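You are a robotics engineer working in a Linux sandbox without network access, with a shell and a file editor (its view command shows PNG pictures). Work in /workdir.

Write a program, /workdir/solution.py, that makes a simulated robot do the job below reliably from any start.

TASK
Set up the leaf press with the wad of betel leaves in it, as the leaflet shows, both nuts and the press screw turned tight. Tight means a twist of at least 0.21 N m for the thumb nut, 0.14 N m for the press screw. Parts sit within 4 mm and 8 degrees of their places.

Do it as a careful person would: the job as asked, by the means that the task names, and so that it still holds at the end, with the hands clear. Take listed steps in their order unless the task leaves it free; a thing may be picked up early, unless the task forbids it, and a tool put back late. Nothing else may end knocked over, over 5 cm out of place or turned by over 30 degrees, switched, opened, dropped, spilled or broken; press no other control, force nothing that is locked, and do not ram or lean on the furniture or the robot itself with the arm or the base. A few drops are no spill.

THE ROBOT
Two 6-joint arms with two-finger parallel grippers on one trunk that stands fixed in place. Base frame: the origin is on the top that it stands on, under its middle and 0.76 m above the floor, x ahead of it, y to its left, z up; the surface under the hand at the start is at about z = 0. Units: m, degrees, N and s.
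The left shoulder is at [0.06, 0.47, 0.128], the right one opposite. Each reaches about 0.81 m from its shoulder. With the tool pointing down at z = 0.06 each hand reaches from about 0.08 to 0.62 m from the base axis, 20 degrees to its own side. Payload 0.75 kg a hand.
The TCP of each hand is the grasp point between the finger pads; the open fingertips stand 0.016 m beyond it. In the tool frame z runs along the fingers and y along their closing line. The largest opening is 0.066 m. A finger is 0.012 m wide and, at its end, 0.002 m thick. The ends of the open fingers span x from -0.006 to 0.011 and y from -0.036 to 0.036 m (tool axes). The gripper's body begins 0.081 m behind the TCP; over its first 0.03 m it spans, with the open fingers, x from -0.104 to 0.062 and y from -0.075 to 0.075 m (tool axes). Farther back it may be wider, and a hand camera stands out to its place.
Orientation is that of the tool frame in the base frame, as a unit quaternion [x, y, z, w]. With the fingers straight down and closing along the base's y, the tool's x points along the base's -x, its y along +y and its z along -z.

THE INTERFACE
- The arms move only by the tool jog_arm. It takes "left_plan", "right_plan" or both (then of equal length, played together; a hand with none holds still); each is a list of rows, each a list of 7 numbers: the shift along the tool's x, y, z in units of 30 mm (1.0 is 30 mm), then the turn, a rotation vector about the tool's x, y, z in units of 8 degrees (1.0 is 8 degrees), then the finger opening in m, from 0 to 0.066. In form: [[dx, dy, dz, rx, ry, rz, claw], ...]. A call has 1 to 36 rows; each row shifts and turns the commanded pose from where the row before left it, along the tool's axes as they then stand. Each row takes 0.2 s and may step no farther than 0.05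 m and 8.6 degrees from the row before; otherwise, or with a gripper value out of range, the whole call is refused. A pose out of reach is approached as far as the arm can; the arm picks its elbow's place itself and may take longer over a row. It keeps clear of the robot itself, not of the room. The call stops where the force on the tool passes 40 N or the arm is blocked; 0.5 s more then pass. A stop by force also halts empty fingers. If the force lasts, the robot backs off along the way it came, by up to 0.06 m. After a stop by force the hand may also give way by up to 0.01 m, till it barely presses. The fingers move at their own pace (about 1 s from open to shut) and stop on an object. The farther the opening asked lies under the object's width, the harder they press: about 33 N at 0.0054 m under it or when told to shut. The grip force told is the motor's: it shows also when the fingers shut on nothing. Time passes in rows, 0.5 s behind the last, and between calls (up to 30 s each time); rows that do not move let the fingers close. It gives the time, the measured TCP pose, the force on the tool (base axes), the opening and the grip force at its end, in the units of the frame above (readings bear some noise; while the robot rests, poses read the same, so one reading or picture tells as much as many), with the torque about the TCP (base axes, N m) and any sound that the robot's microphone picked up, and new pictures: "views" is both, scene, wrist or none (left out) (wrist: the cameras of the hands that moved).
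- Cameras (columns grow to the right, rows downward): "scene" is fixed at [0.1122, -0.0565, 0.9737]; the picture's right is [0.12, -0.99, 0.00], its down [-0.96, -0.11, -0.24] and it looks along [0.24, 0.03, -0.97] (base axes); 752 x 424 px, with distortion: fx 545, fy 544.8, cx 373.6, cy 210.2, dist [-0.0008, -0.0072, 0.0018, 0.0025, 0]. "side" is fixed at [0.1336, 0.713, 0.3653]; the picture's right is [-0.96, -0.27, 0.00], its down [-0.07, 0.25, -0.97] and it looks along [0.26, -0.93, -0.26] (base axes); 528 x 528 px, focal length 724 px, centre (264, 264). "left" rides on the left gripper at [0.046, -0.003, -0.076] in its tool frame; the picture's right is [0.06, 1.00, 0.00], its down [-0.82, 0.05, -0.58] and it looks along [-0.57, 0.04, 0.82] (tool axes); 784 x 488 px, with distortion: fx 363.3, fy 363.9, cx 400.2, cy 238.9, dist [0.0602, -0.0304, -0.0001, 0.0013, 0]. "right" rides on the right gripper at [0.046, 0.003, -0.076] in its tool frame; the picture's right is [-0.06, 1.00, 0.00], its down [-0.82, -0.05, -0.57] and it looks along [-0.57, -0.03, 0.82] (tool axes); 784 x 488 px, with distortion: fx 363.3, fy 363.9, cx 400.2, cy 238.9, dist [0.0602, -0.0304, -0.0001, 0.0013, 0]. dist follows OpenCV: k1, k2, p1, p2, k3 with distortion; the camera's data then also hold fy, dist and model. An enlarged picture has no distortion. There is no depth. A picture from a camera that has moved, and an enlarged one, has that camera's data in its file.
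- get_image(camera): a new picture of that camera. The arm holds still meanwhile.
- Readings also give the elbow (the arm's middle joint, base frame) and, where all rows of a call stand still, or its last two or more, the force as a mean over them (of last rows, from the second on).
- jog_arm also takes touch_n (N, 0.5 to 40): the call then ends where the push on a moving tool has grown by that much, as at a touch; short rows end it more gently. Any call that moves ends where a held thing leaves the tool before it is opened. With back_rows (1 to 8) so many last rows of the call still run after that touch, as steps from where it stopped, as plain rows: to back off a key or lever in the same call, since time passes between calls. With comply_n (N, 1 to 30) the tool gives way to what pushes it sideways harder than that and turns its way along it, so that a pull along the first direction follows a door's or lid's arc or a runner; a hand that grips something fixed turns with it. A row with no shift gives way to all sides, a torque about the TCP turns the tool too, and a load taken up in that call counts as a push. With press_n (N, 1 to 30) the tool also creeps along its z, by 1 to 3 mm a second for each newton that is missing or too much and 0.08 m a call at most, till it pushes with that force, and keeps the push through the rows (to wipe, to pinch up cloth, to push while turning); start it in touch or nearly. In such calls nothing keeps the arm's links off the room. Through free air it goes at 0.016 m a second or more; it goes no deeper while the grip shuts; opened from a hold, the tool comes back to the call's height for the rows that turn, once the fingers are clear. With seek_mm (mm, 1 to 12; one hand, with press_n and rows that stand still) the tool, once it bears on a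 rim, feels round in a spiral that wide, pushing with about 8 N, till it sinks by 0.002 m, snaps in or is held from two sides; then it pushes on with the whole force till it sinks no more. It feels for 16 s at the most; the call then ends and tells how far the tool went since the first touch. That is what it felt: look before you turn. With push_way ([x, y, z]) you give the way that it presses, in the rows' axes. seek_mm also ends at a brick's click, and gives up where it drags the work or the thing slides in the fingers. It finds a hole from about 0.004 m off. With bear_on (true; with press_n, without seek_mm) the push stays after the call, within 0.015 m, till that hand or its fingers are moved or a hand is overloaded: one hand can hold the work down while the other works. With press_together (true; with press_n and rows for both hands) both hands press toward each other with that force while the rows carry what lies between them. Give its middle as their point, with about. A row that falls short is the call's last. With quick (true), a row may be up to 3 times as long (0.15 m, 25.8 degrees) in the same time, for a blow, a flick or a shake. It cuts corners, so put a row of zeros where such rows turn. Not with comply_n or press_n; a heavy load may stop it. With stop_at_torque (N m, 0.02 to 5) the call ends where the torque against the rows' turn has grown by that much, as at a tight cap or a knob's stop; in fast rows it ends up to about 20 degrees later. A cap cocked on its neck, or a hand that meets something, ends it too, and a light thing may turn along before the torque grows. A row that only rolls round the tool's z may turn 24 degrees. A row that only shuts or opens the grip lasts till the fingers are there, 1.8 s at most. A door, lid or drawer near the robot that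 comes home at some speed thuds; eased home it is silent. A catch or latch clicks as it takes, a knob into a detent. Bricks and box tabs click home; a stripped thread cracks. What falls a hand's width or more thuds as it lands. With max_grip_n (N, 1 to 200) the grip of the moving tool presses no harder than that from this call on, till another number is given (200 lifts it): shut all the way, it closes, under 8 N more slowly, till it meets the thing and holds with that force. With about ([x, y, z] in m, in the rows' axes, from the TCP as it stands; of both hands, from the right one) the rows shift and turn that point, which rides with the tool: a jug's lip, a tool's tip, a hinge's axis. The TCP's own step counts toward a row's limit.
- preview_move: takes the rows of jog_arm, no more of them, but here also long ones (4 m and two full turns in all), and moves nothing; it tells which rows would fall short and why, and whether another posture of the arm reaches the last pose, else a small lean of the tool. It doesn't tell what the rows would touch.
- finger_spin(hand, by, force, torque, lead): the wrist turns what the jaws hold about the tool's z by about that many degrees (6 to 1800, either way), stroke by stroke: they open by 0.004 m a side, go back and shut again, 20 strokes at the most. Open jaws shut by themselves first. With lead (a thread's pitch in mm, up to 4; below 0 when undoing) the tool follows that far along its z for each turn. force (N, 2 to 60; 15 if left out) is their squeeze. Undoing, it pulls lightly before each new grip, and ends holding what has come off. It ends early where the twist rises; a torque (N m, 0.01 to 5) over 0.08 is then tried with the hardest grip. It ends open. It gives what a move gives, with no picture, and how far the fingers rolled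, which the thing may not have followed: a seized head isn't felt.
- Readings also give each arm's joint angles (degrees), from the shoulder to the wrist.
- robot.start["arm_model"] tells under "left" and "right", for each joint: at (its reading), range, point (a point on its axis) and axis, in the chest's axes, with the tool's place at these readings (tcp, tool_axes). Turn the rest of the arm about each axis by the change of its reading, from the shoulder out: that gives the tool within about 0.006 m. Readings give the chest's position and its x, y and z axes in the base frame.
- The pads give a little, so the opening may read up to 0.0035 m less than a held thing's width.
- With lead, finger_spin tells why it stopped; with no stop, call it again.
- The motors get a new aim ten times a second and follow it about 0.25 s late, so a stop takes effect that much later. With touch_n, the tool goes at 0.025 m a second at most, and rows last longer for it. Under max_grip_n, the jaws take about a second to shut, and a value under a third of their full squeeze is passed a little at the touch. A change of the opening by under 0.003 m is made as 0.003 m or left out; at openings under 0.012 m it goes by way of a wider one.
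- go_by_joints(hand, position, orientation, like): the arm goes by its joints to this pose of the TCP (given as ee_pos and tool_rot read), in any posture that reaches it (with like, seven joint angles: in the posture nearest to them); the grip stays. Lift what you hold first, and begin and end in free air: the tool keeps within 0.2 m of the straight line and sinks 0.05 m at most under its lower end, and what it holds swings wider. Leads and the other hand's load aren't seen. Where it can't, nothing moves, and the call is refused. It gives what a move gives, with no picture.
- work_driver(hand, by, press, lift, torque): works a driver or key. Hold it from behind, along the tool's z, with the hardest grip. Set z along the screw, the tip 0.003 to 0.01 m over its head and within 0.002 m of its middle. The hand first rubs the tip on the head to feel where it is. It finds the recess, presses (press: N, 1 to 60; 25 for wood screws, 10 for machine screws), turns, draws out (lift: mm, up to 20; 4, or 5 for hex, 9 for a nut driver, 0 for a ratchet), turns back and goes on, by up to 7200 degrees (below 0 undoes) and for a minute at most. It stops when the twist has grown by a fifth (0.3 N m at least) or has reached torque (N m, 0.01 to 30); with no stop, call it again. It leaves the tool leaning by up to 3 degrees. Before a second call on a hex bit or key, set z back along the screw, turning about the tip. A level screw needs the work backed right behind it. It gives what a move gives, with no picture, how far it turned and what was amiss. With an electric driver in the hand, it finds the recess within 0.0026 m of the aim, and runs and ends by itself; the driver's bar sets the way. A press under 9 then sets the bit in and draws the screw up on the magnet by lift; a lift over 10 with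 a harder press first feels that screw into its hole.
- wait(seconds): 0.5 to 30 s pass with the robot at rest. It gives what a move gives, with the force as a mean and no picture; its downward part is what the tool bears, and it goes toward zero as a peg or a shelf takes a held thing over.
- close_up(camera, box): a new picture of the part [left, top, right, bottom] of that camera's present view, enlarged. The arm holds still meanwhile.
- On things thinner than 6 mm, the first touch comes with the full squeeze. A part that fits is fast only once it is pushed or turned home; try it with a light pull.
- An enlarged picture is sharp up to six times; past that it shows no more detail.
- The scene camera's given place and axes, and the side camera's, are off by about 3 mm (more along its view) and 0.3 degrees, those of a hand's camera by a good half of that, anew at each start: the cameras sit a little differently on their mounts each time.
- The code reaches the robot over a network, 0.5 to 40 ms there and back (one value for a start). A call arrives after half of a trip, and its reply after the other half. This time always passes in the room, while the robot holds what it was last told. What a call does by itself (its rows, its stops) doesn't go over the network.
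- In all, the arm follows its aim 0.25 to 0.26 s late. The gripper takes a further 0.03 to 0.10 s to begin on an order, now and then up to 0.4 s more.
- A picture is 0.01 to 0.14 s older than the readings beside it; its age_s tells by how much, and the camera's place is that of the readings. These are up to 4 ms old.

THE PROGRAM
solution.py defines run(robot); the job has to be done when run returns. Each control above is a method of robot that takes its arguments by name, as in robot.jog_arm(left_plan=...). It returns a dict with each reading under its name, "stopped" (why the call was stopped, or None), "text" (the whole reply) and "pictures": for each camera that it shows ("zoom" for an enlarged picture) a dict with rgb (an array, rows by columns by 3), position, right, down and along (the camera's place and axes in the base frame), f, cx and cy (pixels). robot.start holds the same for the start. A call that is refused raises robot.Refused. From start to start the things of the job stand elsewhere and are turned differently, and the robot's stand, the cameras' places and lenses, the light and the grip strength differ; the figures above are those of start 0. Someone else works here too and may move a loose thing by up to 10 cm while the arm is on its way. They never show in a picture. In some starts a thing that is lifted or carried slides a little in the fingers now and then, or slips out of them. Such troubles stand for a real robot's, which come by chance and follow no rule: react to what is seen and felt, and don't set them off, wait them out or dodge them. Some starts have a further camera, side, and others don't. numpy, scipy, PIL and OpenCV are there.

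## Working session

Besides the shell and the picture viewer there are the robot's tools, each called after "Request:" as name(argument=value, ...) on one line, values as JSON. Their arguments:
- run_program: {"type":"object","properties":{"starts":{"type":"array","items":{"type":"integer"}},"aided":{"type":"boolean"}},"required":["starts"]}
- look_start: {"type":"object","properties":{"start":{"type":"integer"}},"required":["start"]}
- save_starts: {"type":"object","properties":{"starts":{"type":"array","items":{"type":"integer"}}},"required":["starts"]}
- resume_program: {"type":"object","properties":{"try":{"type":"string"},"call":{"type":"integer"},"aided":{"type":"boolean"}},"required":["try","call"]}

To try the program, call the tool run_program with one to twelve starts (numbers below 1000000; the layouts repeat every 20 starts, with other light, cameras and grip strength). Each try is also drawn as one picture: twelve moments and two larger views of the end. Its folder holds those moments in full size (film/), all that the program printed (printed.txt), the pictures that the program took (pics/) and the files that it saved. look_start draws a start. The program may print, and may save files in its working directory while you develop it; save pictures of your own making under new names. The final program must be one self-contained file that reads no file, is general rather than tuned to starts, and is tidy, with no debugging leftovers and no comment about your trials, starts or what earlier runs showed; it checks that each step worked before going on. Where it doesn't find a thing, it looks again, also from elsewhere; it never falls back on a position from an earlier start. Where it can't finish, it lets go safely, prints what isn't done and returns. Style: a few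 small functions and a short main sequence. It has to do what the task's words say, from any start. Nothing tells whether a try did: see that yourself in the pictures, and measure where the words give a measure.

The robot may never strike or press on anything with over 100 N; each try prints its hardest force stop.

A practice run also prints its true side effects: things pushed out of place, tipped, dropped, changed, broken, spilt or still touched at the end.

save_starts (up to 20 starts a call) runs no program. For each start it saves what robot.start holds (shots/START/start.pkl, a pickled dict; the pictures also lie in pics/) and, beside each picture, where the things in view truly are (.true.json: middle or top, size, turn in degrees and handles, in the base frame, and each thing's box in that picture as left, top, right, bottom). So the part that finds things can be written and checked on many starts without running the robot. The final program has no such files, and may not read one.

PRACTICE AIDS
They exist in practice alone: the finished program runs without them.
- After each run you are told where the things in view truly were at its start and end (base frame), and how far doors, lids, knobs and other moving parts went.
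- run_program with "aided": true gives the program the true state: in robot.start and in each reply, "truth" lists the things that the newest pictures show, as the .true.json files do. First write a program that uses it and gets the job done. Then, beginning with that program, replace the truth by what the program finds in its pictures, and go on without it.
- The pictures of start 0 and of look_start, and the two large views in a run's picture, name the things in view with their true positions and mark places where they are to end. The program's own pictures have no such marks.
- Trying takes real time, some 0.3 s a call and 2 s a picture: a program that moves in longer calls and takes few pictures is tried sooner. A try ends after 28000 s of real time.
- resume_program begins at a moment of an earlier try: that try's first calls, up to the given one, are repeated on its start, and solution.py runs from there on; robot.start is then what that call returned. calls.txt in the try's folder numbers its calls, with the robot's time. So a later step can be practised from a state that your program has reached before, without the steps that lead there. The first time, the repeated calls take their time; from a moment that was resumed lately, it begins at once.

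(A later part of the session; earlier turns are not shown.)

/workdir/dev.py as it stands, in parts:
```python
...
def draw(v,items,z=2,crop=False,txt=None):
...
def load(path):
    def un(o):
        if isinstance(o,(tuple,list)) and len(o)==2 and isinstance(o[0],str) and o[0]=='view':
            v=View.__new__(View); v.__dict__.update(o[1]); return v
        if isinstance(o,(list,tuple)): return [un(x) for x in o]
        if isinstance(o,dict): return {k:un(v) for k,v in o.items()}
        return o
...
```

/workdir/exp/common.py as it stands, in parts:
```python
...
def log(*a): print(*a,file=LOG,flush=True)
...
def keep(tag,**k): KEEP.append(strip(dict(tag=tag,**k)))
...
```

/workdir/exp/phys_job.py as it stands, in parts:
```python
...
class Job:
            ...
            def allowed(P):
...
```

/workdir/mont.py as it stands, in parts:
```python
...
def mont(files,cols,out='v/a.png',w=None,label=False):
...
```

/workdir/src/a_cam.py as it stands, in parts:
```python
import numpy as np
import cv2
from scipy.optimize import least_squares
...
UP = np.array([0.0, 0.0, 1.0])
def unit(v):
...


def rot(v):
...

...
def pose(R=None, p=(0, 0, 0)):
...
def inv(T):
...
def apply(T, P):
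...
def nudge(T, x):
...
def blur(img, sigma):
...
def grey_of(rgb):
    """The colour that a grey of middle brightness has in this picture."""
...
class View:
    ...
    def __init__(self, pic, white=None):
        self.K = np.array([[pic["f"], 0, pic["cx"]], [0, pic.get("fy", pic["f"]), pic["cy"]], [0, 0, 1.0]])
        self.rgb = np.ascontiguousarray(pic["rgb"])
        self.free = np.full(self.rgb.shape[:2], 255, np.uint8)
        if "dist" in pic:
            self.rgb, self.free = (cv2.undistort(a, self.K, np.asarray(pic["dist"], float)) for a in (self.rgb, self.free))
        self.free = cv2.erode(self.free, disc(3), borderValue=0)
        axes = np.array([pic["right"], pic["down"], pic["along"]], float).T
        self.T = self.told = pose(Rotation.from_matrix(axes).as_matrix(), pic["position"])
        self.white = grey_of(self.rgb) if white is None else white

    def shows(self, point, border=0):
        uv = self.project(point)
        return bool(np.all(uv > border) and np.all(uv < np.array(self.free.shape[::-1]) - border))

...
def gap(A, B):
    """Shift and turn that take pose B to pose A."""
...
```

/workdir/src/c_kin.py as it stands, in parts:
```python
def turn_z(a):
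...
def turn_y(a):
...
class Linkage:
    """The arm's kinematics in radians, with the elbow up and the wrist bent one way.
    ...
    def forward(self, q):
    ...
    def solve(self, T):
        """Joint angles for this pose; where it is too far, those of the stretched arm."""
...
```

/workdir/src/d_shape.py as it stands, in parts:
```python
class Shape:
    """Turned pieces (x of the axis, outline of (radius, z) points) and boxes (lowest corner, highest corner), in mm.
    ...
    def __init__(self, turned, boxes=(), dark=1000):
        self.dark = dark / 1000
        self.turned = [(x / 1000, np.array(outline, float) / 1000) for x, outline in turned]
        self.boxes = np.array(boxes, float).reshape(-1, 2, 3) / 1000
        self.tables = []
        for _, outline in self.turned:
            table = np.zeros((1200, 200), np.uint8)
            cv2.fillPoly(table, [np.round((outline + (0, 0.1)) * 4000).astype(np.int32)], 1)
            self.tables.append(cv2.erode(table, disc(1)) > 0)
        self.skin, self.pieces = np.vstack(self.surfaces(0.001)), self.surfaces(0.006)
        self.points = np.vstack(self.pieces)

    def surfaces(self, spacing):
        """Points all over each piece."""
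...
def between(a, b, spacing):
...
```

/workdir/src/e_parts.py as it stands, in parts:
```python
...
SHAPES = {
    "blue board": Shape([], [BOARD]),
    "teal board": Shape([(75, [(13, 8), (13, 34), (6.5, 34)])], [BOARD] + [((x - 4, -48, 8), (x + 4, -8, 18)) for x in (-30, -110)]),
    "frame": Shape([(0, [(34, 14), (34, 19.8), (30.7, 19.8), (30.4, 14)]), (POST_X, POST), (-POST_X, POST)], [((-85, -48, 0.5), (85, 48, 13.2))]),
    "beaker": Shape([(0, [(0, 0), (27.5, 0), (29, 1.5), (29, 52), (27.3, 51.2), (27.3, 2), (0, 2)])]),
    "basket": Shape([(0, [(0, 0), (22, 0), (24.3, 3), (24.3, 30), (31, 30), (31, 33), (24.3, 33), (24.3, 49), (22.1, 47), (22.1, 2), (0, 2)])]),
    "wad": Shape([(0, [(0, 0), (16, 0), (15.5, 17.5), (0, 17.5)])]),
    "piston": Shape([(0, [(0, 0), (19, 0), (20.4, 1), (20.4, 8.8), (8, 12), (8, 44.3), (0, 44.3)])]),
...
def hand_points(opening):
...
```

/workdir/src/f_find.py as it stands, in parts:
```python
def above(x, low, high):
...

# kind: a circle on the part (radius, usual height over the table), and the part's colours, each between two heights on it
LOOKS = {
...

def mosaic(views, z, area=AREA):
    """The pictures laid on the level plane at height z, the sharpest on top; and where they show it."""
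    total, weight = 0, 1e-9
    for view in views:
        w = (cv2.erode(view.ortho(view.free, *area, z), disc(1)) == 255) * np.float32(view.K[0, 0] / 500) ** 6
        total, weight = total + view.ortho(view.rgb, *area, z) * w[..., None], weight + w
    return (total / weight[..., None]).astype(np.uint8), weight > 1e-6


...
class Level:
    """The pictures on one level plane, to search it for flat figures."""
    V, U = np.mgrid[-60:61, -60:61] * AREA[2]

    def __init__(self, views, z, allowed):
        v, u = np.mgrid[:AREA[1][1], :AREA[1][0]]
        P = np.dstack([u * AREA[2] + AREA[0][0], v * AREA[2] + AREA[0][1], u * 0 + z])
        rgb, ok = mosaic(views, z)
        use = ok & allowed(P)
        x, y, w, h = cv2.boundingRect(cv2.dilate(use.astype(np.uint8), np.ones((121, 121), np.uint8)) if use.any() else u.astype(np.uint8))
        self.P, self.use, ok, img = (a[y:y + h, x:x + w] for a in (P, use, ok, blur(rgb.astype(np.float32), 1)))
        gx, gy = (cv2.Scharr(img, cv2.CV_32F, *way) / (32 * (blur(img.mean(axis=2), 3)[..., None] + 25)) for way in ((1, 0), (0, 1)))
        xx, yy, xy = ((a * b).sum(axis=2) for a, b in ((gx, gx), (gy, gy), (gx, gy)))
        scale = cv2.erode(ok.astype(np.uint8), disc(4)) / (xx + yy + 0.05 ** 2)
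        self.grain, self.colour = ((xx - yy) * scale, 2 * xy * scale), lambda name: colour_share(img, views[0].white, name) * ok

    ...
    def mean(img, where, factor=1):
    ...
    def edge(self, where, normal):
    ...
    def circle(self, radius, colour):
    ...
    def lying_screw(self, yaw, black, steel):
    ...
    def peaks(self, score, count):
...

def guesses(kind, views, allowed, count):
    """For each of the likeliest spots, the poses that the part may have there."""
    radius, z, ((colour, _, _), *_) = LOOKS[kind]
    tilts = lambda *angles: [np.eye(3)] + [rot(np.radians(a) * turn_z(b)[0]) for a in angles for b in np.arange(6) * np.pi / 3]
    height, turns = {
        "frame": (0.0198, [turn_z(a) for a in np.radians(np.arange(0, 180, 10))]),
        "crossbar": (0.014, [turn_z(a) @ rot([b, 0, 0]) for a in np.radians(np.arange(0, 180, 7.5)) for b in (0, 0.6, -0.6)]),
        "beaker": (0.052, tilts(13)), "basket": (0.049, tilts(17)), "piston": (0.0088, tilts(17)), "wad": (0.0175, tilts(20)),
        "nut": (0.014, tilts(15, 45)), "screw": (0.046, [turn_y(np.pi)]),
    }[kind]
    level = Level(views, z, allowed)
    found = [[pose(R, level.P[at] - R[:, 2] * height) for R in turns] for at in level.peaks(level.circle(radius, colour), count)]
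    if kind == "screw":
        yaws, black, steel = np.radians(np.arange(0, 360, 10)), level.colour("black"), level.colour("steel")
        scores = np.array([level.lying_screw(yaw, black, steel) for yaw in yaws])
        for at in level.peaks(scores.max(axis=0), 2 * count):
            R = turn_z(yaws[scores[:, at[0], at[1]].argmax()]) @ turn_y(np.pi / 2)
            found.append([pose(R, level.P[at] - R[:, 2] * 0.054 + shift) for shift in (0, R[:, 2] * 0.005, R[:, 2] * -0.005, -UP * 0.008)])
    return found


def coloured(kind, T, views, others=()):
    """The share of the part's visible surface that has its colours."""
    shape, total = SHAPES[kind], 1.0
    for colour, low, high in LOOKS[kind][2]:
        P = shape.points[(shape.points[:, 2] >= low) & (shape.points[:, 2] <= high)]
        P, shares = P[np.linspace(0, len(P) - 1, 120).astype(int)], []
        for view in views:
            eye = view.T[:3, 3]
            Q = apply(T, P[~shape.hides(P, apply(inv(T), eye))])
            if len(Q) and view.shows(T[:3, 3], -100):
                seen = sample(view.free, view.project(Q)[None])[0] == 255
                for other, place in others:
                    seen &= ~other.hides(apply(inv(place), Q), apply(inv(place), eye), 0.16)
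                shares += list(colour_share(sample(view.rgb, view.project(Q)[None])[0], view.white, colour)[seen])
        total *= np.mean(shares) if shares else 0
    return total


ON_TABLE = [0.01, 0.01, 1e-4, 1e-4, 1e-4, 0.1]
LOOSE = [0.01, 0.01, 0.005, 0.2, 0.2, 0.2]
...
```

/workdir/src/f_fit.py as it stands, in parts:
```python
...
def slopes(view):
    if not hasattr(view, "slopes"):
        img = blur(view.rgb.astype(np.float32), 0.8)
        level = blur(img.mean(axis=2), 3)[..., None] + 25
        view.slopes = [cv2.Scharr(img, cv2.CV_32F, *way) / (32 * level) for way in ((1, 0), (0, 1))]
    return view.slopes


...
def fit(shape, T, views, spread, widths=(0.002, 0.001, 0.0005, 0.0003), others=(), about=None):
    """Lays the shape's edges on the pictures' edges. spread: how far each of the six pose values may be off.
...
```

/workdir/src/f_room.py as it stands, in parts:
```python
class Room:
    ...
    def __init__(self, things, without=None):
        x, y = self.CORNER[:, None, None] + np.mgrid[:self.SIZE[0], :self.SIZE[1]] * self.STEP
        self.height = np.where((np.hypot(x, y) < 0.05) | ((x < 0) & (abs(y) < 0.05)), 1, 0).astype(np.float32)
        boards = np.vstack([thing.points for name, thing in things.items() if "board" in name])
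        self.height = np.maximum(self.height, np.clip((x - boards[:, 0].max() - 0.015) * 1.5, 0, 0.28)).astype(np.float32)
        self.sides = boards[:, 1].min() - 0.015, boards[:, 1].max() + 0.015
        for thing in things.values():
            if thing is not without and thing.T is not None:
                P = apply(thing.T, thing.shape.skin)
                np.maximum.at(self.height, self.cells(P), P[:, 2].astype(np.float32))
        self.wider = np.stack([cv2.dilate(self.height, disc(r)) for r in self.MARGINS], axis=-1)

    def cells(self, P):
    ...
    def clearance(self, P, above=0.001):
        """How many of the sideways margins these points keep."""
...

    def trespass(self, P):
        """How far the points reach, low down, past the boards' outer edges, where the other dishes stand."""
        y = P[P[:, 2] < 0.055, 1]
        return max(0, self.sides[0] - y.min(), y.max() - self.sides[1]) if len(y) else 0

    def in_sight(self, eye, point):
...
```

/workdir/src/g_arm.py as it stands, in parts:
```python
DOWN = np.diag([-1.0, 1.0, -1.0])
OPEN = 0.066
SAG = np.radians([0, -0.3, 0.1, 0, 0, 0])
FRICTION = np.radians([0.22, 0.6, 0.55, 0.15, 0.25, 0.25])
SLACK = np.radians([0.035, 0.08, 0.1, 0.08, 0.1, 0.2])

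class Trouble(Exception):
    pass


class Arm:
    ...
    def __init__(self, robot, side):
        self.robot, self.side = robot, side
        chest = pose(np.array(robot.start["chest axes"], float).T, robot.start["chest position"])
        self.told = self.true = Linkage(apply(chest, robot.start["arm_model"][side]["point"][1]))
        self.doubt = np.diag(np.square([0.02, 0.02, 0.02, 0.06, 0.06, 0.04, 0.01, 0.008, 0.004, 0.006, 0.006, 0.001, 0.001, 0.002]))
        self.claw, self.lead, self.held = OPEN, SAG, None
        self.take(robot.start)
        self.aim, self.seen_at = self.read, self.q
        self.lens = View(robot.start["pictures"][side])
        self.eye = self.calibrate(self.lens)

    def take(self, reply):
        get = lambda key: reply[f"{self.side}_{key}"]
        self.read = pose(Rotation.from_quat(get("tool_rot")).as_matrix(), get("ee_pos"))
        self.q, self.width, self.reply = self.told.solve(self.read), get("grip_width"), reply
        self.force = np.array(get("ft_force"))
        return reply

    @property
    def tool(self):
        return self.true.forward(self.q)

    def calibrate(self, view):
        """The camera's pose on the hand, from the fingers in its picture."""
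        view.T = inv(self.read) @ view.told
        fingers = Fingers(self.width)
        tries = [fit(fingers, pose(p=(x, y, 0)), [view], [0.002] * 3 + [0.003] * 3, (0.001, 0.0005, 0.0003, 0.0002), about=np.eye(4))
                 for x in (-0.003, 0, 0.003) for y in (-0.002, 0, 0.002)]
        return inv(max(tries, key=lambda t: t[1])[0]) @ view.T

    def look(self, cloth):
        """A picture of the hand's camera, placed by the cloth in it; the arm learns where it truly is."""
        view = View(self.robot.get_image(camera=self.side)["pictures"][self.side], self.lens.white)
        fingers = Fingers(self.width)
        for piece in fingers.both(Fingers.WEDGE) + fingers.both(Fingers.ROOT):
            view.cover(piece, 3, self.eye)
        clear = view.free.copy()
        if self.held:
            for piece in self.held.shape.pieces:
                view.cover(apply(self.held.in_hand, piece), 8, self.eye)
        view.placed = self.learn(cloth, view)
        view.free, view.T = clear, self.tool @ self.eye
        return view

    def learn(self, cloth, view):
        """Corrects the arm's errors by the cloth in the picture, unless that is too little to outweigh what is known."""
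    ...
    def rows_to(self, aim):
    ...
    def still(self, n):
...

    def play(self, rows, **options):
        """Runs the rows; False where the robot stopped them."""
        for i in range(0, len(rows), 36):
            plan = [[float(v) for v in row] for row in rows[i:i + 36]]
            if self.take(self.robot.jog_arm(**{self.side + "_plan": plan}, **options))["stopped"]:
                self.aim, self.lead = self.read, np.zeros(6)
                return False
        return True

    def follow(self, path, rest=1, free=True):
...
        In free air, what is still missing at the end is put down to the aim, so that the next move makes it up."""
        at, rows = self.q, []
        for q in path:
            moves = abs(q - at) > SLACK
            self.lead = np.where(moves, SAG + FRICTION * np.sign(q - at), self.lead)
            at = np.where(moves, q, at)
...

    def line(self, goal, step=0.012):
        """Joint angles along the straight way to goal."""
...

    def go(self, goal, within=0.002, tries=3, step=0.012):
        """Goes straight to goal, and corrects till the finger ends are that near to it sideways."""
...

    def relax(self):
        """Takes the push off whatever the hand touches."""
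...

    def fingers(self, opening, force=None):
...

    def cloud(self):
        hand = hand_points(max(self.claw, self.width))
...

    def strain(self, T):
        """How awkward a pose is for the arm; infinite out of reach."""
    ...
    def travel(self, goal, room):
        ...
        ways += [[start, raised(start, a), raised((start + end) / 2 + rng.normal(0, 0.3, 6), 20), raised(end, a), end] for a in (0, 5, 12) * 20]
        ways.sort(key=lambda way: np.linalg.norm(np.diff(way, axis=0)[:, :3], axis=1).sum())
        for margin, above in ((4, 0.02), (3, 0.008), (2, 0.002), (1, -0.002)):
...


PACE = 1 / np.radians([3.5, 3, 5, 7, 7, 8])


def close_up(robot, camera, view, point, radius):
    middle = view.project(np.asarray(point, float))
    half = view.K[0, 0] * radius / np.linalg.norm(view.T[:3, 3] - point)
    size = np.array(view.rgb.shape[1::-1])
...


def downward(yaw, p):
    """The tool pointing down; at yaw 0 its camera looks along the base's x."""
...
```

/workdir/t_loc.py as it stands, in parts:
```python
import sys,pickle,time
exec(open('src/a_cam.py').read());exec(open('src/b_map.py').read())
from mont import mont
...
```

View /workdir/v/a.png

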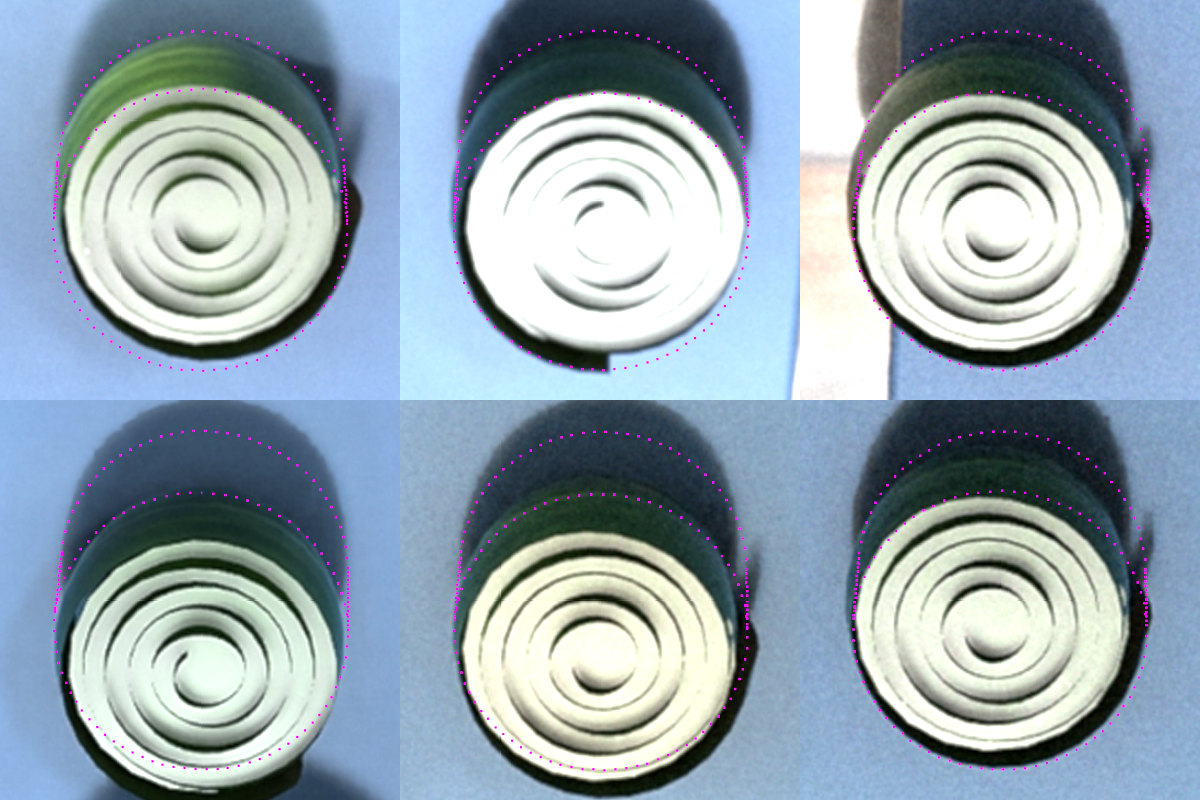

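```bash
cd /workdir && sed -i "s/v.__dict__.update(o\[1\]); return v/v.__dict__.update(o[1]); v.white=getattr(v,'white',None) if hasattr(v,'white') else grey_of(v.rgb); return v/" dev.py && rm -f v/a.png && ./py /tmp/w.py
```

```text
level [-5.31  4.12 -1.80] 0.0 [ 0.16  0.16  0.13  0.13  0.07  0.06] 0.42
loose [-4.61  4.14 -3.00] 1.0 [ 0.17  0.17  0.14  0.14  0.07  0.06] 0.43
level [ 3.97  1.56 -2.00] 0.0 [ 0.12  0.12  0.11  0.11  0.11  0.09] 0.34
loose [ 4.47  1.63 -0.50] 8.8 [ 0.15  0.15  0.13  0.12  0.11  0.10] 0.42
level [-2.09 -3.51  2.22] 0.0 [ 0.15  0.14  0.14  0.14  0.13  0.11] 0.4
loose [-2.84 -2.52  3.42] 6.1 [ 0.15  0.14  0.13  0.13  0.12  0.11] 0.41
level [ 0.39 -2.36 -0.18] 0.0 [ 0.10  0.10  0.10  0.10  0.10  0.10] 0.27
loose [ 2.66 -2.75 -5.32] 7.6 [ 0.12  0.12  0.12  0.12  0.11  0.11] 0.34
level [ 4.53 -1.37  1.19] 0.0 [ 0.14  0.14  0.11  0.11  0.11  0.11] 0.4
loose [ 3.89 -1.00  2.53] 2.9 [ 0.14  0.13  0.12  0.11  0.11  0.11] 0.39
level [-1.08 -3.13 -0.39] 0.0 [ 0.15  0.15  0.14  0.14  0.13  0.11] 0.41
loose [ 0.07 -2.42  0.42] 10.0 [ 0.15  0.15  0.13  0.13  0.13  0.12] 0.41
level [-0.77 -1.78 -2.57] 0.0 [ 0.35  0.35  0.34  0.33  0.33  0.27] 0.42
loose [-0.17 -2.25 -1.03] 5.8 [ 0.37  0.34  0.34  0.32  0.31  0.29] 0.45
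hand [-4.19  0.56  2.55 -0.56 -9.76  0.03] 0.4803815754431707
hand [-4.10  0.58  2.51 -0.62 -9.50 -0.02] 0.4698977161216776
hand [-3.02  0.74  3.26 -2.69 -5.72 -0.02] 0.32843702614061826
```

```bash
cd /workdir && cat > /tmp/w.py <<'EOF'
from dev import *
import copy
W=Shape([(0,[(0,0),(14.6,0),(15.8,4),(15.8,12),(14.8,17.7),(0,17.7)])],dark=0); SHAPES['wad']=W
def tinted(v):
    c = np.log((blur(v.rgb.astype(np.float32),.7) + 8) / v.white.astype(np.float32))
    red, blue, light = c[..., 0] - c[..., 1], c[..., 2] - c[..., 1], c.mean(axis=-1)
    s=above(red,0.05,-0.05)*above(blue,0.06,-0.1)
    o=copy.copy(v); o.__dict__.pop('slopes',None); o.rgb=np.dstack([s*120+60]*3).astype(np.uint8); return o
ims=[]; sets=[]
for f in sorted(glob.glob('runs/006*/data.pkl')):
    d=load(f)
    for t,side,v,z,*_ in d['hand']:
        if 'wad' in t['name'] and z: sets.append(([v],np.array(t['centre'])-(0,0,.009)))
K=[k for k in load('runs/011_start3/keep.pkl') if 'wad' in k['tag']]
sets.append(([k['view'] for k in K[:3]],np.array([.378,.225,.008])))
for vs,c in sets:
  ts=[tinted(v) for v in vs]
  for name,spread in (('level',[.01,.01,.001,1e-3,1e-3,1e-3]),('loose',LOOSE)):
    R=[]
    for dx in (-.004,0,.004):
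      for dy in (-.004,0,.004):
        T,fd,s=fit(W,pose(p=c+(dx,dy,0)),ts,spread,(.003,.0015,.001,.0006)); R.append((fd,fd,T))
    R.sort(key=lambda r:-r[0]); T=R[0][2]
    print(name,(T[:3,3]-c)*1000,round(np.degrees(np.arccos(T[2,2])),1),np.array([r[0] for r in R[:6]]),round(R[0][1],2))
    if name=='level':
      for v,t in zip(vs,ts): ims+=[draw(v,[(W,T)],6,200),draw(t,[(W,T)],6,200)]
for k in K[3:6]:
    v=k['view']; T0=k['tool']@pose(DOWN,(.003,0,.026)); T,fd,s=fit(W,T0,[tinted(v)],[.003]*3+[.2]*3,(.003,.0015,.001,.0006)); print('hand',gap(inv(k['tool'])@T,inv(k['tool'])@T0)*[1e3,1e3,1e3,57,57,57],fd)
    ims+=[draw(v,[(W,T)],5,200),draw(tinted(v),[(W,T)],5,200)]
mont(ims,6)
EOF
./py /tmp/w.py
```

```text
level [-7.94  5.64 -0.30] 0.0 [ 0.53  0.53  0.53  0.53  0.52  0.19] 0.53
loose [-5.06  4.99 -3.90] 6.7 [ 0.64  0.63  0.63  0.63  0.62  0.21] 0.64
level [ 2.04  0.88 -0.11] 0.0 [ 0.33  0.33  0.33  0.33  0.33  0.33] 0.33
loose [ 11.59   1.90 -10.25] 14.5 [ 0.62  0.62  0.62  0.62  0.62  0.58] 0.62
level [-3.24 -3.51 -0.19] 0.0 [ 0.47  0.47  0.47  0.47  0.47  0.47] 0.47
loose [ 1.20 -3.85 -3.44] 11.9 [ 0.60  0.60  0.60  0.59  0.59  0.58] 0.6
level [10.57 -1.05 -0.18] 0.0 [ 0.43  0.40  0.35  0.31  0.21  0.05] 0.43
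loose [15.99 -2.51 -8.72] 10.3 [ 0.56  0.56  0.56  0.39  0.33  0.04] 0.56
level [ 6.28 -0.84 -0.32] 0.0 [ 0.45  0.45  0.45  0.45  0.45  0.44] 0.45
loose [10.28 -1.02 -3.82] 10.6 [ 0.64  0.63  0.63  0.63  0.62  0.61] 0.64
level [-3.40 -3.42 -0.14] 0.0 [ 0.36  0.30  0.29  0.28  0.28  0.21] 0.36
loose [ 4.70 -4.21 -7.73] 17.0 [ 0.57  0.57  0.56  0.56  0.56  0.54] 0.57
level [ 0.37 -1.47 -0.77] 0.0 [ 0.55  0.55  0.55  0.55  0.55  0.55] 0.55
loose [-1.39 -2.36 -0.11] 9.5 [ 0.59  0.59  0.58  0.58  0.58  0.58] 0.59
hand [-2.92  0.73  2.76 -5.42 -5.15  0.09] 0.641346782388133
hand [-2.79  0.49  2.35 -2.26 -5.61  0.08] 0.7532308029157799
hand [-0.93  0.02  2.04  3.45 -0.05 -0.00] 0.6099381707217963
```

View /workdir/v/a.png

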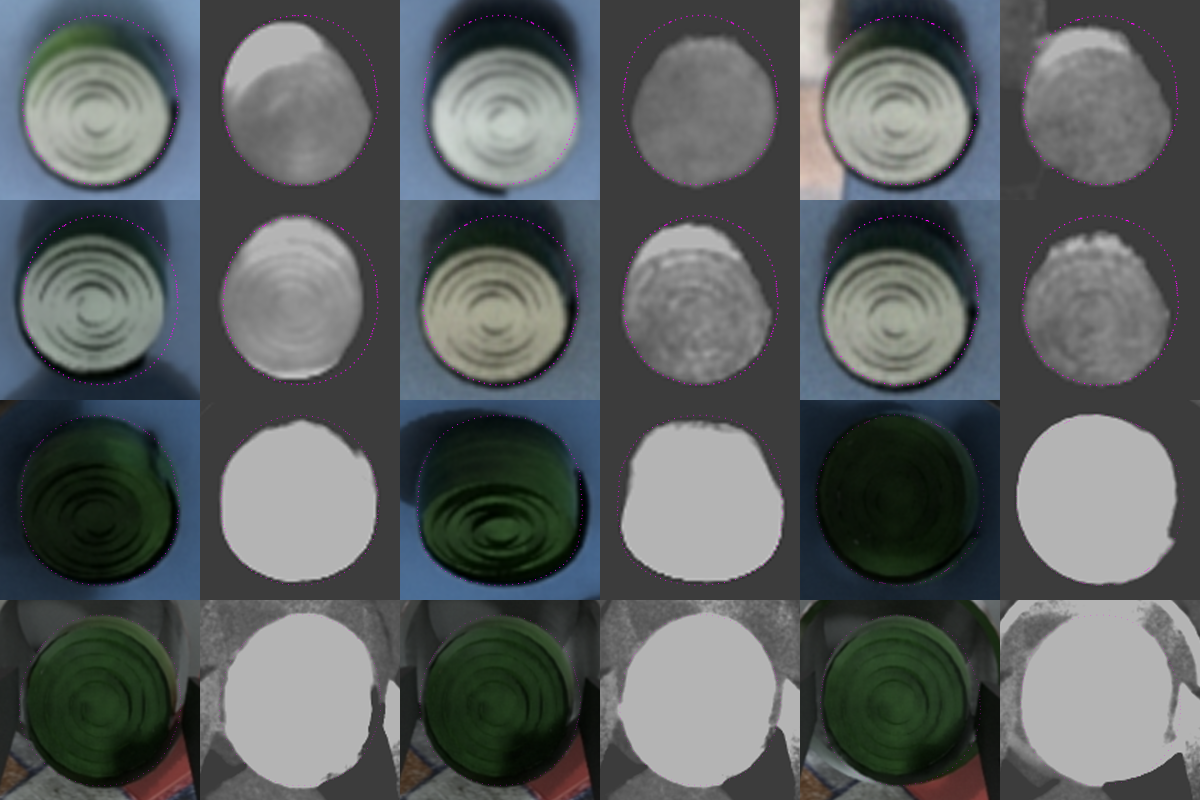

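```bash
cd /workdir && python3 - <<'EOF'
import re
def sub(f,a,b,n=1):
    s=open(f).read(); assert a in s,(f,a); open(f,'w').write(s.replace(a,b) if n==0 else s.replace(a,b,n))
sub('src/a_cam.py','import numpy as np\n','import copy\n\nimport numpy as np\n')
sub('src/a_cam.py','''        self.white = grey_of(self.rgb) if white is None else white
''','''        self.white = grey_of(self.rgb) if white is None else white
        self.slopes = self.greens = None
''')
sub('src/a_cam.py','''    def shows(self''','''    @property
    def eye(self):
        return self.T[:3, 3]

    def shows(self''')
sub('src/f_fit.py','if not hasattr(view, "slopes"):','if view.slopes is None:')
sub('src/f_fit.py','eye = view.T[:3, 3]','eye = view.eye')
sub('src/e_parts.py','"wad": Shape([(0, [(0, 0), (16, 0), (15.5, 17.5), (0, 17.5)])]),','"wad": Shape([(0, [(0, 0), (14.6, 0), (15.6, 4), (15.6, 12), (14.8, 17.7), (0, 17.7)])], dark=0),')
sub('src/d_shape.py','''        self.points = np.vstack(self.pieces)
''','''        self.points = np.vstack(self.pieces)
        self.middle = UP * self.points[:, 2].max() / 2
''')
s=open('src/f_find.py').read()
head=s[:s.index('# kind: a circle')]
body='''def greens(view):
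    """The same view, showing only how green each pixel is."""
    if view.greens is None:
        c = np.log((blur(view.rgb.astype(np.float32), 0.7) + 8) / view.white)
        share = above(c[..., 0] - c[..., 1], 0.05, -0.05) * above(c[..., 2] - c[..., 1], 0.06, -0.1)
        view.greens = copy.copy(view)
        view.greens.rgb, view.greens.slopes = np.dstack([share * 120 + 60] * 3).astype(np.uint8), None
    return view.greens


# kind: a circle on the part (radius, height on it), the tilts it may stand at, the angles it may have fallen by,
# and its colours, each between two heights on it
LOOKS = {
    "frame": (0.0325, 0.0198, (), (), [("red", 0, 0.0135)]),
    "crossbar": (0.010, 0.014, (), (90, 180), [("red", 0, 0.0111)]),
    "basket": (0.0232, 0.049, (17,), (76, 180), [("steel", 0, 1)]),
    "beaker": (0.0282, 0.052, (13,), (90, 180), [("steel", 0, 1)]),
    "piston": (0.0204, 0.0088, (17,), (109,), [("white", 0, 1)]),
    "wad": (0.0153, 0.0177, (), (90,), [("green", 0, 1)]),
    "screw": (0.019, 0.046, (), (90,), [("black", 0.046, 1), ("steel", 0, 0.045)]),
    "nut": (0.0133, 0.014, (15, 45), (90, 180), [("brass", 0, 1)]),
}
AREA = (0.04, -0.47), (560, 900), 0.001
ON_TABLE = np.array([0.01, 0.01, 1e-4, 1e-4, 1e-4, 0.1])
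LOOSE = np.array([0.01, 0.01, 0.005, 0.2, 0.2, 0.2])


'''+s[s.index('def mosaic('):s.index('def guesses(')]
body=body.replace('''    def __init__(self, views, z, allowed):''','''    def __init__(self, views, z, allowed, before=None):''').replace('''        use = ok & allowed(P)
''','''        use = ok & allowed(P)
        if before:
            old, seen = mosaic(before, z)
            change = np.log((blur(rgb, 1.5) + 15.0) / (blur(old, 1.5) + 15.0))
            use &= (blur(abs(change - np.median(change[ok & seen], axis=0)).max(axis=2), 3) > 0.17) | ~seen
''').replace('''to search it for flat figures."""''','''to search it for flat figures: where allowed, and where they differ from those before."""''')
body+='''def resting(kind, angle, yaw, point):
    """The part tipped by angle and turned by yaw, with its middle over the point and its underside at the point's height."""
    R = turn_z(yaw) @ rot(np.radians(angle) * np.eye(3)[int(kind != "crossbar")])
    return pose(R, point - np.r_[(R @ SHAPES[kind].middle)[:2], (SHAPES[kind].points @ R[2]).min()])


def guesses(kind, views, allowed, count, before=None, fallen=False):
    """For each of the likeliest spots in these pictures from one eye, the poses that the part may have there."""
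    radius, height, tilts, falls, ((colour, _, _), *_) = LOOKS[kind]
    turns = {
        "frame": [turn_z(a) for a in np.radians(np.arange(0, 180, 10))],
        "crossbar": [turn_z(a) @ rot([b, 0, 0]) for a in np.radians(np.arange(0, 180, 7.5)) for b in (0, 0.6, -0.6)],
        "screw": [turn_y(np.pi)],
    }.get(kind, [np.eye(3)] + [rot(np.radians(a) * turn_z(b)[0]) for a in tilts for b in np.arange(6) * np.pi / 3])
    level = Level(views, {"frame": height, "crossbar": 0.026, "screw": 0.026}.get(kind, height + 0.006), allowed, before)
    found = [[pose(R, level.P[at] - R[:, 2] * height) for R in turns] for at in level.peaks(level.circle(radius, colour), count)]
    if kind == "screw":
        yaws, black, steel = np.radians(np.arange(0, 360, 10)), level.colour("black"), level.colour("steel")
        scores = np.array([level.lying_screw(yaw, black, steel) for yaw in yaws])
        for at in level.peaks(scores.max(axis=0), 2 * count):
            turns = [turn_z(yaws[scores[:, at[0], at[1]].argmax()] + a) @ turn_y(np.pi / 2) for a in (0, 0.25, -0.25)]
            found.append([pose(R, level.P[at] - R[:, 2] * back + UP * rise) for R in turns for back, rise in ((0.054, 0.003), (0.05, 0), (0.058, -0.004))])
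    elif fallen and falls:
        stances = [resting(kind, angle, yaw, UP * 0.004) for angle in falls for yaw in np.radians(np.arange(0, 360, 20))]
        for at in level.peaks(blur(level.colour(colour) * level.use, 500 * radius), count):
            ray, middles = level.P[at] - views[0].eye, [apply(T, SHAPES[kind].middle) for T in stances]
            found.append([pose(T[:3, :3], T[:3, 3] - m + level.P[at] + ray * (m - level.P[at])[2] / ray[2]) for T, m in zip(stances, middles)])
    return found


'''+s[s.index('def coloured('):s.index('ON_TABLE = ')].replace('LOOKS[kind][2]','LOOKS[kind][-1]').replace('''            eye = view.T[:3, 3]
''','').replace('inv(T), eye)','inv(T), view.eye)').replace('inv(place), eye)','inv(place), view.eye)')+'''def refit(kind, T, views, spread, widths, others=()):
    """The part's pose near T, a score for how well it fits the pictures, and the share of it that is in sight.
    The wad's soft outline tells nothing of its tilt."""
    if kind == "wad":
        T, found, sight = fit(SHAPES[kind], T, views + [greens(view) for view in views], spread * (1, 1, 0.3, 0.003, 0.003, 1), widths, others)
    else:
        T, found, sight = fit(SHAPES[kind], T, views, spread, widths, others)
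    return T, found * min(1, 0.5 + sight) * (0.35 + 0.65 * coloured(kind, T, views, others) if kind in LOOKS else 1), sight


def best_fit(kind, tries, views, others=(), spread=None):
    """Of these guesses, the pose that fits the pictures best, its score, and the share of it that is in sight."""
    spread = (ON_TABLE if kind == "frame" or "board" in kind else LOOSE) if spread is None else spread
    fine = np.clip(min(0.8 * np.linalg.norm(view.eye - tries[0][:3, 3]) / view.K[0, 0] for view in views), 0.0003, 0.001)
    if len(tries) > 15:
        tries = sorted(tries, key=lambda T: -refit(kind, T, views[:1], spread, (0.003,), others)[1])[:10]
    for widths, count in (((0.003, 0.0015), 4), ((0.0015, 0.0008, fine, fine), 1)):
        results = sorted((refit(kind, T, views, spread, widths, others) for T in tries), key=lambda result: -result[1])
        tries = [T for T, _, _ in results[:count]]
    return results[0]
'''
open('src/f_find.py','w').write(head+body)
sub('src/f_room.py','''    def trespass(''','''    def risk(self, P):
        """What it costs to pass with these points."""
        room = (P[:, 2:] - self.wider[self.cells(P)]).min(axis=0)
        return (10, 1, 0.2, 0.03, 0)[(room > (-0.002, 0.002, 0.008, 0.02)).sum()] + 3 * self.trespass(P)

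    def ground(self, P):
        """The lowest and the highest of what lies under these points and close around them."""
        around = np.vstack([P + (x, y, 0) for x in (-0.004, 0.004) for y in (-0.004, 0.004)])
        heights = self.height[self.cells(around)]
        return heights.min(), heights.max()

    def trespass(''')
sub('src/f_room.py','''        boards = np.vstack([thing.points for name, thing in things.items() if "board" in name])
        self.height = np.maximum(self.height, np.clip((x - boards[:, 0].max() - 0.015) * 1.5, 0, 0.28)).astype(np.float32)
''','''        boards = np.vstack([thing.points for thing in things if "board" in thing.kind])
        self.far = boards[:, 0].max()
        self.height = np.maximum(self.height, np.clip((x - self.far - 0.015) * 1.5, 0, 0.28)).astype(np.float32)
''')
sub('src/f_room.py','things.values()','things')
s=open('src/g_arm.py').read()
i=s.index('    def play('); j=s.index('    def follow(')
s=s[:i]+'''    def play(self, rows, **options):
        """Runs the rows; trouble where the robot stopped them without being asked to, or the part has left the fingers."""
        for i in range(0, len(rows), 36):
            plan = [[float(v) for v in row] for row in rows[i:i + 36]]
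            stopped = self.take(self.robot.jog_arm(**{self.side + "_plan": plan}, **options))["stopped"]
            if stopped:
                self.aim, self.lead = self.read, np.zeros(6)
            if self.held and (self.width < 0.004 or "left the tool" in str(stopped)):
                self.held, lost = None, self.held
                raise Trouble(f"the {lost.kind} left the fingers")
            if stopped and "press_n" not in options:
                raise Trouble(stopped)

'''+s[j:]
i=s.index('    def follow('); j=s.index('    def line(')
s=s[:i]+'''    def follow(self, path, rest=1):
        """Goes through these joint angles, each joint's aim leading it by what its friction holds back.
        What is still missing at the end is put down to the aim, so that the next move makes it up."""
        at, rows = self.q, []
        for q in path:
            moves = abs(q - at) > SLACK
            self.lead = np.where(moves, SAG + FRICTION * np.sign(q - at), self.lead)
            at = np.where(moves, q, at)
            rows += self.rows_to(self.told.forward(at + self.lead))
        self.play(rows + self.still(rest))
        self.aim = self.told.forward(self.q + self.lead)

'''+s[j:]
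i=s.index('    def line('); j=s.index('    def relax(')
s=s[:i]+'''    def go(self, goal, step=0.01):
        """Goes straight to goal, or as far as the arm stretches."""
        start = self.tool
        move = gap(goal, start)
        n = 1 + int(max(np.linalg.norm(move[:3]) / step, np.linalg.norm(move[3:]) / (8 * step)))
        self.follow(np.clip([self.true.solve(nudge(start, move * i / n)) for i in range(1, n + 1)], *Linkage.LIMITS))

    def ease(self, goal, way=-UP, point=(0, 0, 0.02), within=1, push=4.5, steer=0.6):
        """Feels its way in small steps till the point of the tool is at its place in goal, sideways within that much,
        or till the hand bears on something. Gives how much of the way is left."""
        free, left = self.force[2], np.inf
        for _ in range(25):
            miss, before = gap(goal @ pose(p=point), self.tool @ pose(p=point)), left
            left = miss[:3] @ way
            aside = miss[:3] - way * left
            if self.force[2] > free + push or (left < 0.0008 and np.linalg.norm(aside) < within):
                break
            if before - left > 0.001:
                free = (free + self.force[2]) / 2
            turn = steer * miss[3:]
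            shift = way * np.clip(0.7 * left, 0.0015, 0.006) * (left > 0.0008) + steer * aside - np.cross(turn, self.tool[:3, :3] @ point)
            self.play(self.rows_to(nudge(self.aim, np.r_[shift, turn])))
        return left

    def seek(self):
        """Presses down lightly and feels round for the hole."""
        self.play(self.still(4), press_n=6, seek_mm=4, push_way=[float(v) for v in -self.tool[2, :3]])

'''+s[j:]
i=s.index('        ways.sort('); j=s.index('PACE = ')
s=s[:i]+'''        length = lambda way: np.linalg.norm(np.diff(way, axis=0)[:, :3], axis=1).sum()
        least, best = 25, None
        for way in sorted(ways, key=length):
            path, cost = joint_line(way), length(way)
            for q in np.vstack([np.linspace(a, b, 4)[1:] for a, b in zip([start, *path], path)]):
                if cost > least:
                    break
                cost += room.risk(apply(self.true.forward(q), cloud))
            if cost < least:
                least, best = cost, path
        if best is None:
            raise Trouble(f"the {self.side} arm finds no clear way")
        self.follow(best, 2)


def joint_line(way):
    """Joint angles through these corners, a row's worth apart."""
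    return np.vstack([between(a * PACE, b * PACE, 1)[1:] / PACE for a, b in zip(way, way[1:]) if (a != b).any()] or way[-1:])


'''+s[s.index('def close_up('):]
s=s.replace('''

class Trouble''','''PACE = 1 / np.radians([3.5, 3, 5, 7, 7, 8])


class Trouble''',1).replace(''')
PACE''',''')
PACE''').replace('view.T[:3, 3]','view.eye')
s=s.replace('''        self.claw, self.lead, self.held = OPEN, SAG, None
''','''        self.claw, self.lead, self.held, self.placed = OPEN, SAG, None, False
''').replace('view.placed = self.learn(cloth, view)','self.placed |= self.learn(cloth, view)')
s=s.replace('''    def cloud(self):''','''    @property
    def parking(self):
        return downward(0, (0.25, self.told.shoulder[1], 0.27))

    def cloud(self):''')
open('src/g_arm.py','w').write(s)
EOF
sed -n 1,12p src/g_arm.py
cat > src/h_plan.py <<'EOF'
SPINS = np.radians(np.arange(0, 360, 15))
TIPS = 0.0169
TURNING = (45, -45, 60, -60, 75, -75, 90, -90, 105, -105, 120, -120, 135, -135)
# kind: its width, the fingers' opening round it, the squeeze, and its grips:
# the height on its axis, how far the finger ends go past that, and the leans of the tool from the axis
GRIPS = {
    "beaker": (0.058, 0.066, 15, [(0.046, 0.008, (0, 15, -15)), (0.026, 0.006, TURNING)]),
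    "basket": (0.0486, 0.060, 15, [(0.043, 0.006, (0, 15, -15)), (0.018, 0.006, TURNING[6:]), (0.041, 0.005, TURNING[:6])]),
    "wad": (0.034, 0.048, 4, [(0.014, 0.002, (0, 15, -15)), (0.009, 0.004, TURNING[:8])]),
    "piston": (0.016, 0.032, 10, [(0.039, 0.008, (0, 15, -15, 30, -30)), (0.027, 0.005, TURNING)]),
    "crossbar": (0.030, 0.042, 30, [(0.0055, 0.0025, (0, 15, -15, 25, -25))]),
    "nut": (0.027, 0.039, 15, [(0.009, 0.005, (0, 20, -20, 35, -35)), (0.009, 0.004, TURNING)]),
    "screw": (0.042, 0.054, 30, [(0.054, 0.007, (0,)), (0.054, 0.006, TURNING)]),
}
THREADS = {"nut": (1.5, 0.3), "screw": (3.0, 0.2)}


def spun(T, angle):
    return T @ pose(turn_z(angle))


def lifted(T, height):
    return pose(T[:3, :3], T[:3, 3] + UP * height)


def backed(T, distance):
    return T @ pose(p=(0, 0, -distance))


class Thing:
    def __init__(self, kind):
        self.kind, self.shape = kind, SHAPES[kind]
        self.T = self.in_hand = None
        self.views, self.seated = [], False

    @property
    def points(self):
        return apply(self.T, self.shape.points)

    @property
    def middle(self):
        return apply(self.T, self.shape.middle)

    def spins(self, T):
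        """The turns about its own axis that leave the part at T as it is, the first with its y axis level."""
        if self.kind == "crossbar":
            return np.array([0, np.pi])
        return np.arctan2(T[2, 1], T[2, 0]) + (SPINS if abs(T[2, 2]) > 0.5 else SPINS[::12])


class Place:
    """A pose for a part, on a host or on the table. rim: how high over it the part first meets an edge.
    fall: how high over it the fingers have to let go."""

    def __init__(self, local, host=None, rim=0.0, fall=0.0):
        self.local, self.host, self.rim, self.fall = local, host, rim, fall

    @property
    def T(self):
        return self.host.T @ self.local if self.host else self.local


class Grasp:
    """The tool's pose T in a part's frame, and the hand's points as it opens there."""

    def __init__(self, kind, T):
        self.kind, self.T, self.hand = kind, T, hand_points(GRIPS[kind][1])
        self.rolled = abs(T[2, 1]) > 0.14

    def ends_job(self):
        """Whether the part can go to its seat in this grasp: a thread is turned about the tool's own axis."""
        lean, off = np.degrees(np.arccos(np.clip(-self.T[2, 2], -1, 1))), np.hypot(*apply(self.T, UP * 0.012)[:2])
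        return not self.rolled and (lean < 4 and off < 0.003 if self.kind in THREADS else lean < 35)


def grasps(kind):
    """The tool leans about its closing line and, to take a bar that lies askew by its edges, rolls."""
    ways = [(height, depth, lean, 0) for height, depth, leans in GRIPS[kind][3] for lean in leans]
    ways += [(0.0055, 0.0045, 0, roll) for roll in (12, -12, 20, -20, 30, -30) if kind == "crossbar"]
    return [Grasp(kind, pose(rot([np.radians(roll), 0, 0]) @ turn_y(np.radians(lean)) @ DOWN, UP * height)
                  @ pose(p=(-0.0005 if kind in THREADS and not lean else -0.003, 0, depth - TIPS))) for height, depth, lean, roll in ways]


def effort(arm, room, hand, tool, lift):
    """How hard it is to work at this tool pose, and to leave it backward or upward; infinite where it can't be done."""
    cost = arm.strain(tool)
    if cost == np.inf or arm.strain(backed(tool, 0.03)) == np.inf:
        return np.inf
    P = apply(tool, hand)
    margin = min(room.clearance(P), room.clearance(P - 0.02 * tool[:3, 2]))
    return max(cost, arm.strain(lifted(tool, lift))) + (np.inf, 2.5, 0.8, 0.2, 0)[margin] + 25 * room.trespass(P)


def best_spin(arm, grasp, room, thing, place):
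    """The effort of taking or leaving the part at this place with this grasp, and the part's easiest turn there."""
    T = lifted(place.T, place.fall + 0.006 * (grasp.rolled and place.T is not thing.T))
    tools = [(spun(T, angle) @ grasp.T, angle) for angle in thing.spins(T)]
    return min((effort(arm, room, grasp.hand, tool, place.rim + 0.02) + 0.05 * abs(arm.true.solve(tool) - arm.q).max(), angle) for tool, angle in tools)


def stands(room, kind):
    """Free level places to set a part down on, upright and lying, the roomiest first."""
    tall = cv2.distanceTransform((room.height < 0.01).astype(np.uint8), cv2.DIST_L2, 3) * room.STEP
    spots = np.array([(x, y, 0) for x in np.arange(0.1, room.far - 0.03, 0.015) for y in np.arange(room.sides[0] + 0.04, room.sides[1] - 0.04, 0.015)])
    spots = spots[np.argsort(0.15 * abs(spots[:, 1]) - np.minimum(tall[room.cells(spots)], 0.09))]
    stances = [(0, yaw) for yaw in (SPINS[:12:3] if kind == "crossbar" else SPINS[:int(kind != "screw")])]
    stances += [(LOOKS[kind][3][0], yaw) for yaw in SPINS[::3] if kind != "crossbar"]
    places = []
    for angle, yaw in stances:
        T, taken = resting(kind, angle, yaw, np.zeros(3)), []
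        P = apply(T, SHAPES[kind].points[::3])
        for spot in spots:
            if len(taken) < (4 if angle or kind == "crossbar" else 8) and all(np.linalg.norm(spot - other) > 0.08 for other in taken):
                low, high = room.ground(P * 1.15 + spot)
                if high < min(0.009, low + 0.001) and room.clearance(P + spot + UP * 0.012) == 4:
                    taken.append(spot)
                    places.append(Place(pose(T[:3, :3], T[:3, 3] + spot + UP * high)))
    return places


def route(arms, room, thing, seat, stops):
    """The first move of the easiest way for the part to its seat, straight or by some of the stops:
    the arm, its grasp, and the place to bring the part to."""
    holds = [(arm, grasp) for grasp in grasps(thing.kind) for arm in arms]
    holds += [(arm, Grasp(thing.kind, inv(thing.in_hand))) for arm in arms if arm.held]
    efforts = lambda place, final=False: [best_spin(*hold, room, thing, place)[0] if hold[1].ends_job() or not final else np.inf for hold in holds]
    if thing.T is None:
        first, level = np.r_[np.full(len(holds) - 1, np.inf), 0], thing.level
    else:
        first, level = np.array(efforts(Place(thing.T))), thing.kind != "wad" or np.ptp(room.ground(thing.points)) < 0.002
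    thing.level, places, table = level, [seat], [efforts(seat, True)]
    if not level or (first + table[0]).min() > 2:
        places += stops()
        table += [efforts(place) for place in places[1:]]
    table = np.array(table)
    if thing.T is None:
        table, last = table[:, :-1], table[:, -1]
    hops = (table[:, None] + table[None]).min(axis=2) + 2
    onward = np.r_[0, hops[1:, 0]]
    for _ in range(2):
        onward = np.minimum(onward, (hops + onward).min(axis=1))
    total = (first + (np.c_[table, last] if thing.T is None else table)) + onward[:, None]
    total[0] += 0 if level else np.inf
    if total.min() == np.inf:
        raise Trouble(f"no way to bring the {thing.kind} to its place")
    place, hold = np.unravel_index(total.argmin(), total.shape)
    return *holds[hold], places[place]


def viewpoint(arm, room, point, distance, unlike=()):
    """A clear tool pose from which the hand's camera sees the point, from another side than the views in unlike."""
    options, cloud = [], arm.cloud()
    for yaw in SPINS:
        for far, lean in ((1, 0), (1, -0.3), (1, 0.3), (1.15, 0.15), (1.3, 0), (1.3, 0.35), (1.7, 0), (1.7, 0.35), (1.7, -0.35)):
            R = turn_z(yaw) @ turn_y(-lean) @ DOWN
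            way = R @ arm.eye[:3, 2]
            T = pose(R, point - way * distance * far - R @ arm.eye[:3, 3])
            same = max([way @ unit(point - view.eye) for view in unlike], default=0)
            cost = arm.strain(T) + 2 * far + 0.2 * abs(arm.true.solve(T) - arm.q).max() + 15 * max(0, same - 0.85)
            options.append((cost, len(options), T))
    for cost, _, T in sorted(options):
        P = apply(T, cloud)
        if cost < np.inf and P[:, 2].min() > 0.068 and room.clearance(P, 0.025) == 4 and room.in_sight(apply(T, arm.eye[:3, 3]), point):
            return T
    return None
EOF
```

```text
DOWN = np.diag([-1.0, 1.0, -1.0])
OPEN = 0.066
SAG = np.radians([0, -0.3, 0.1, 0, 0, 0])
FRICTION = np.radians([0.22, 0.6, 0.55, 0.15, 0.25, 0.25])
SLACK = np.radians([0.035, 0.08, 0.1, 0.08, 0.1, 0.2])
PACE = 1 / np.radians([3.5, 3, 5, 7, 7, 8])


class Trouble(Exception):
    pass
```

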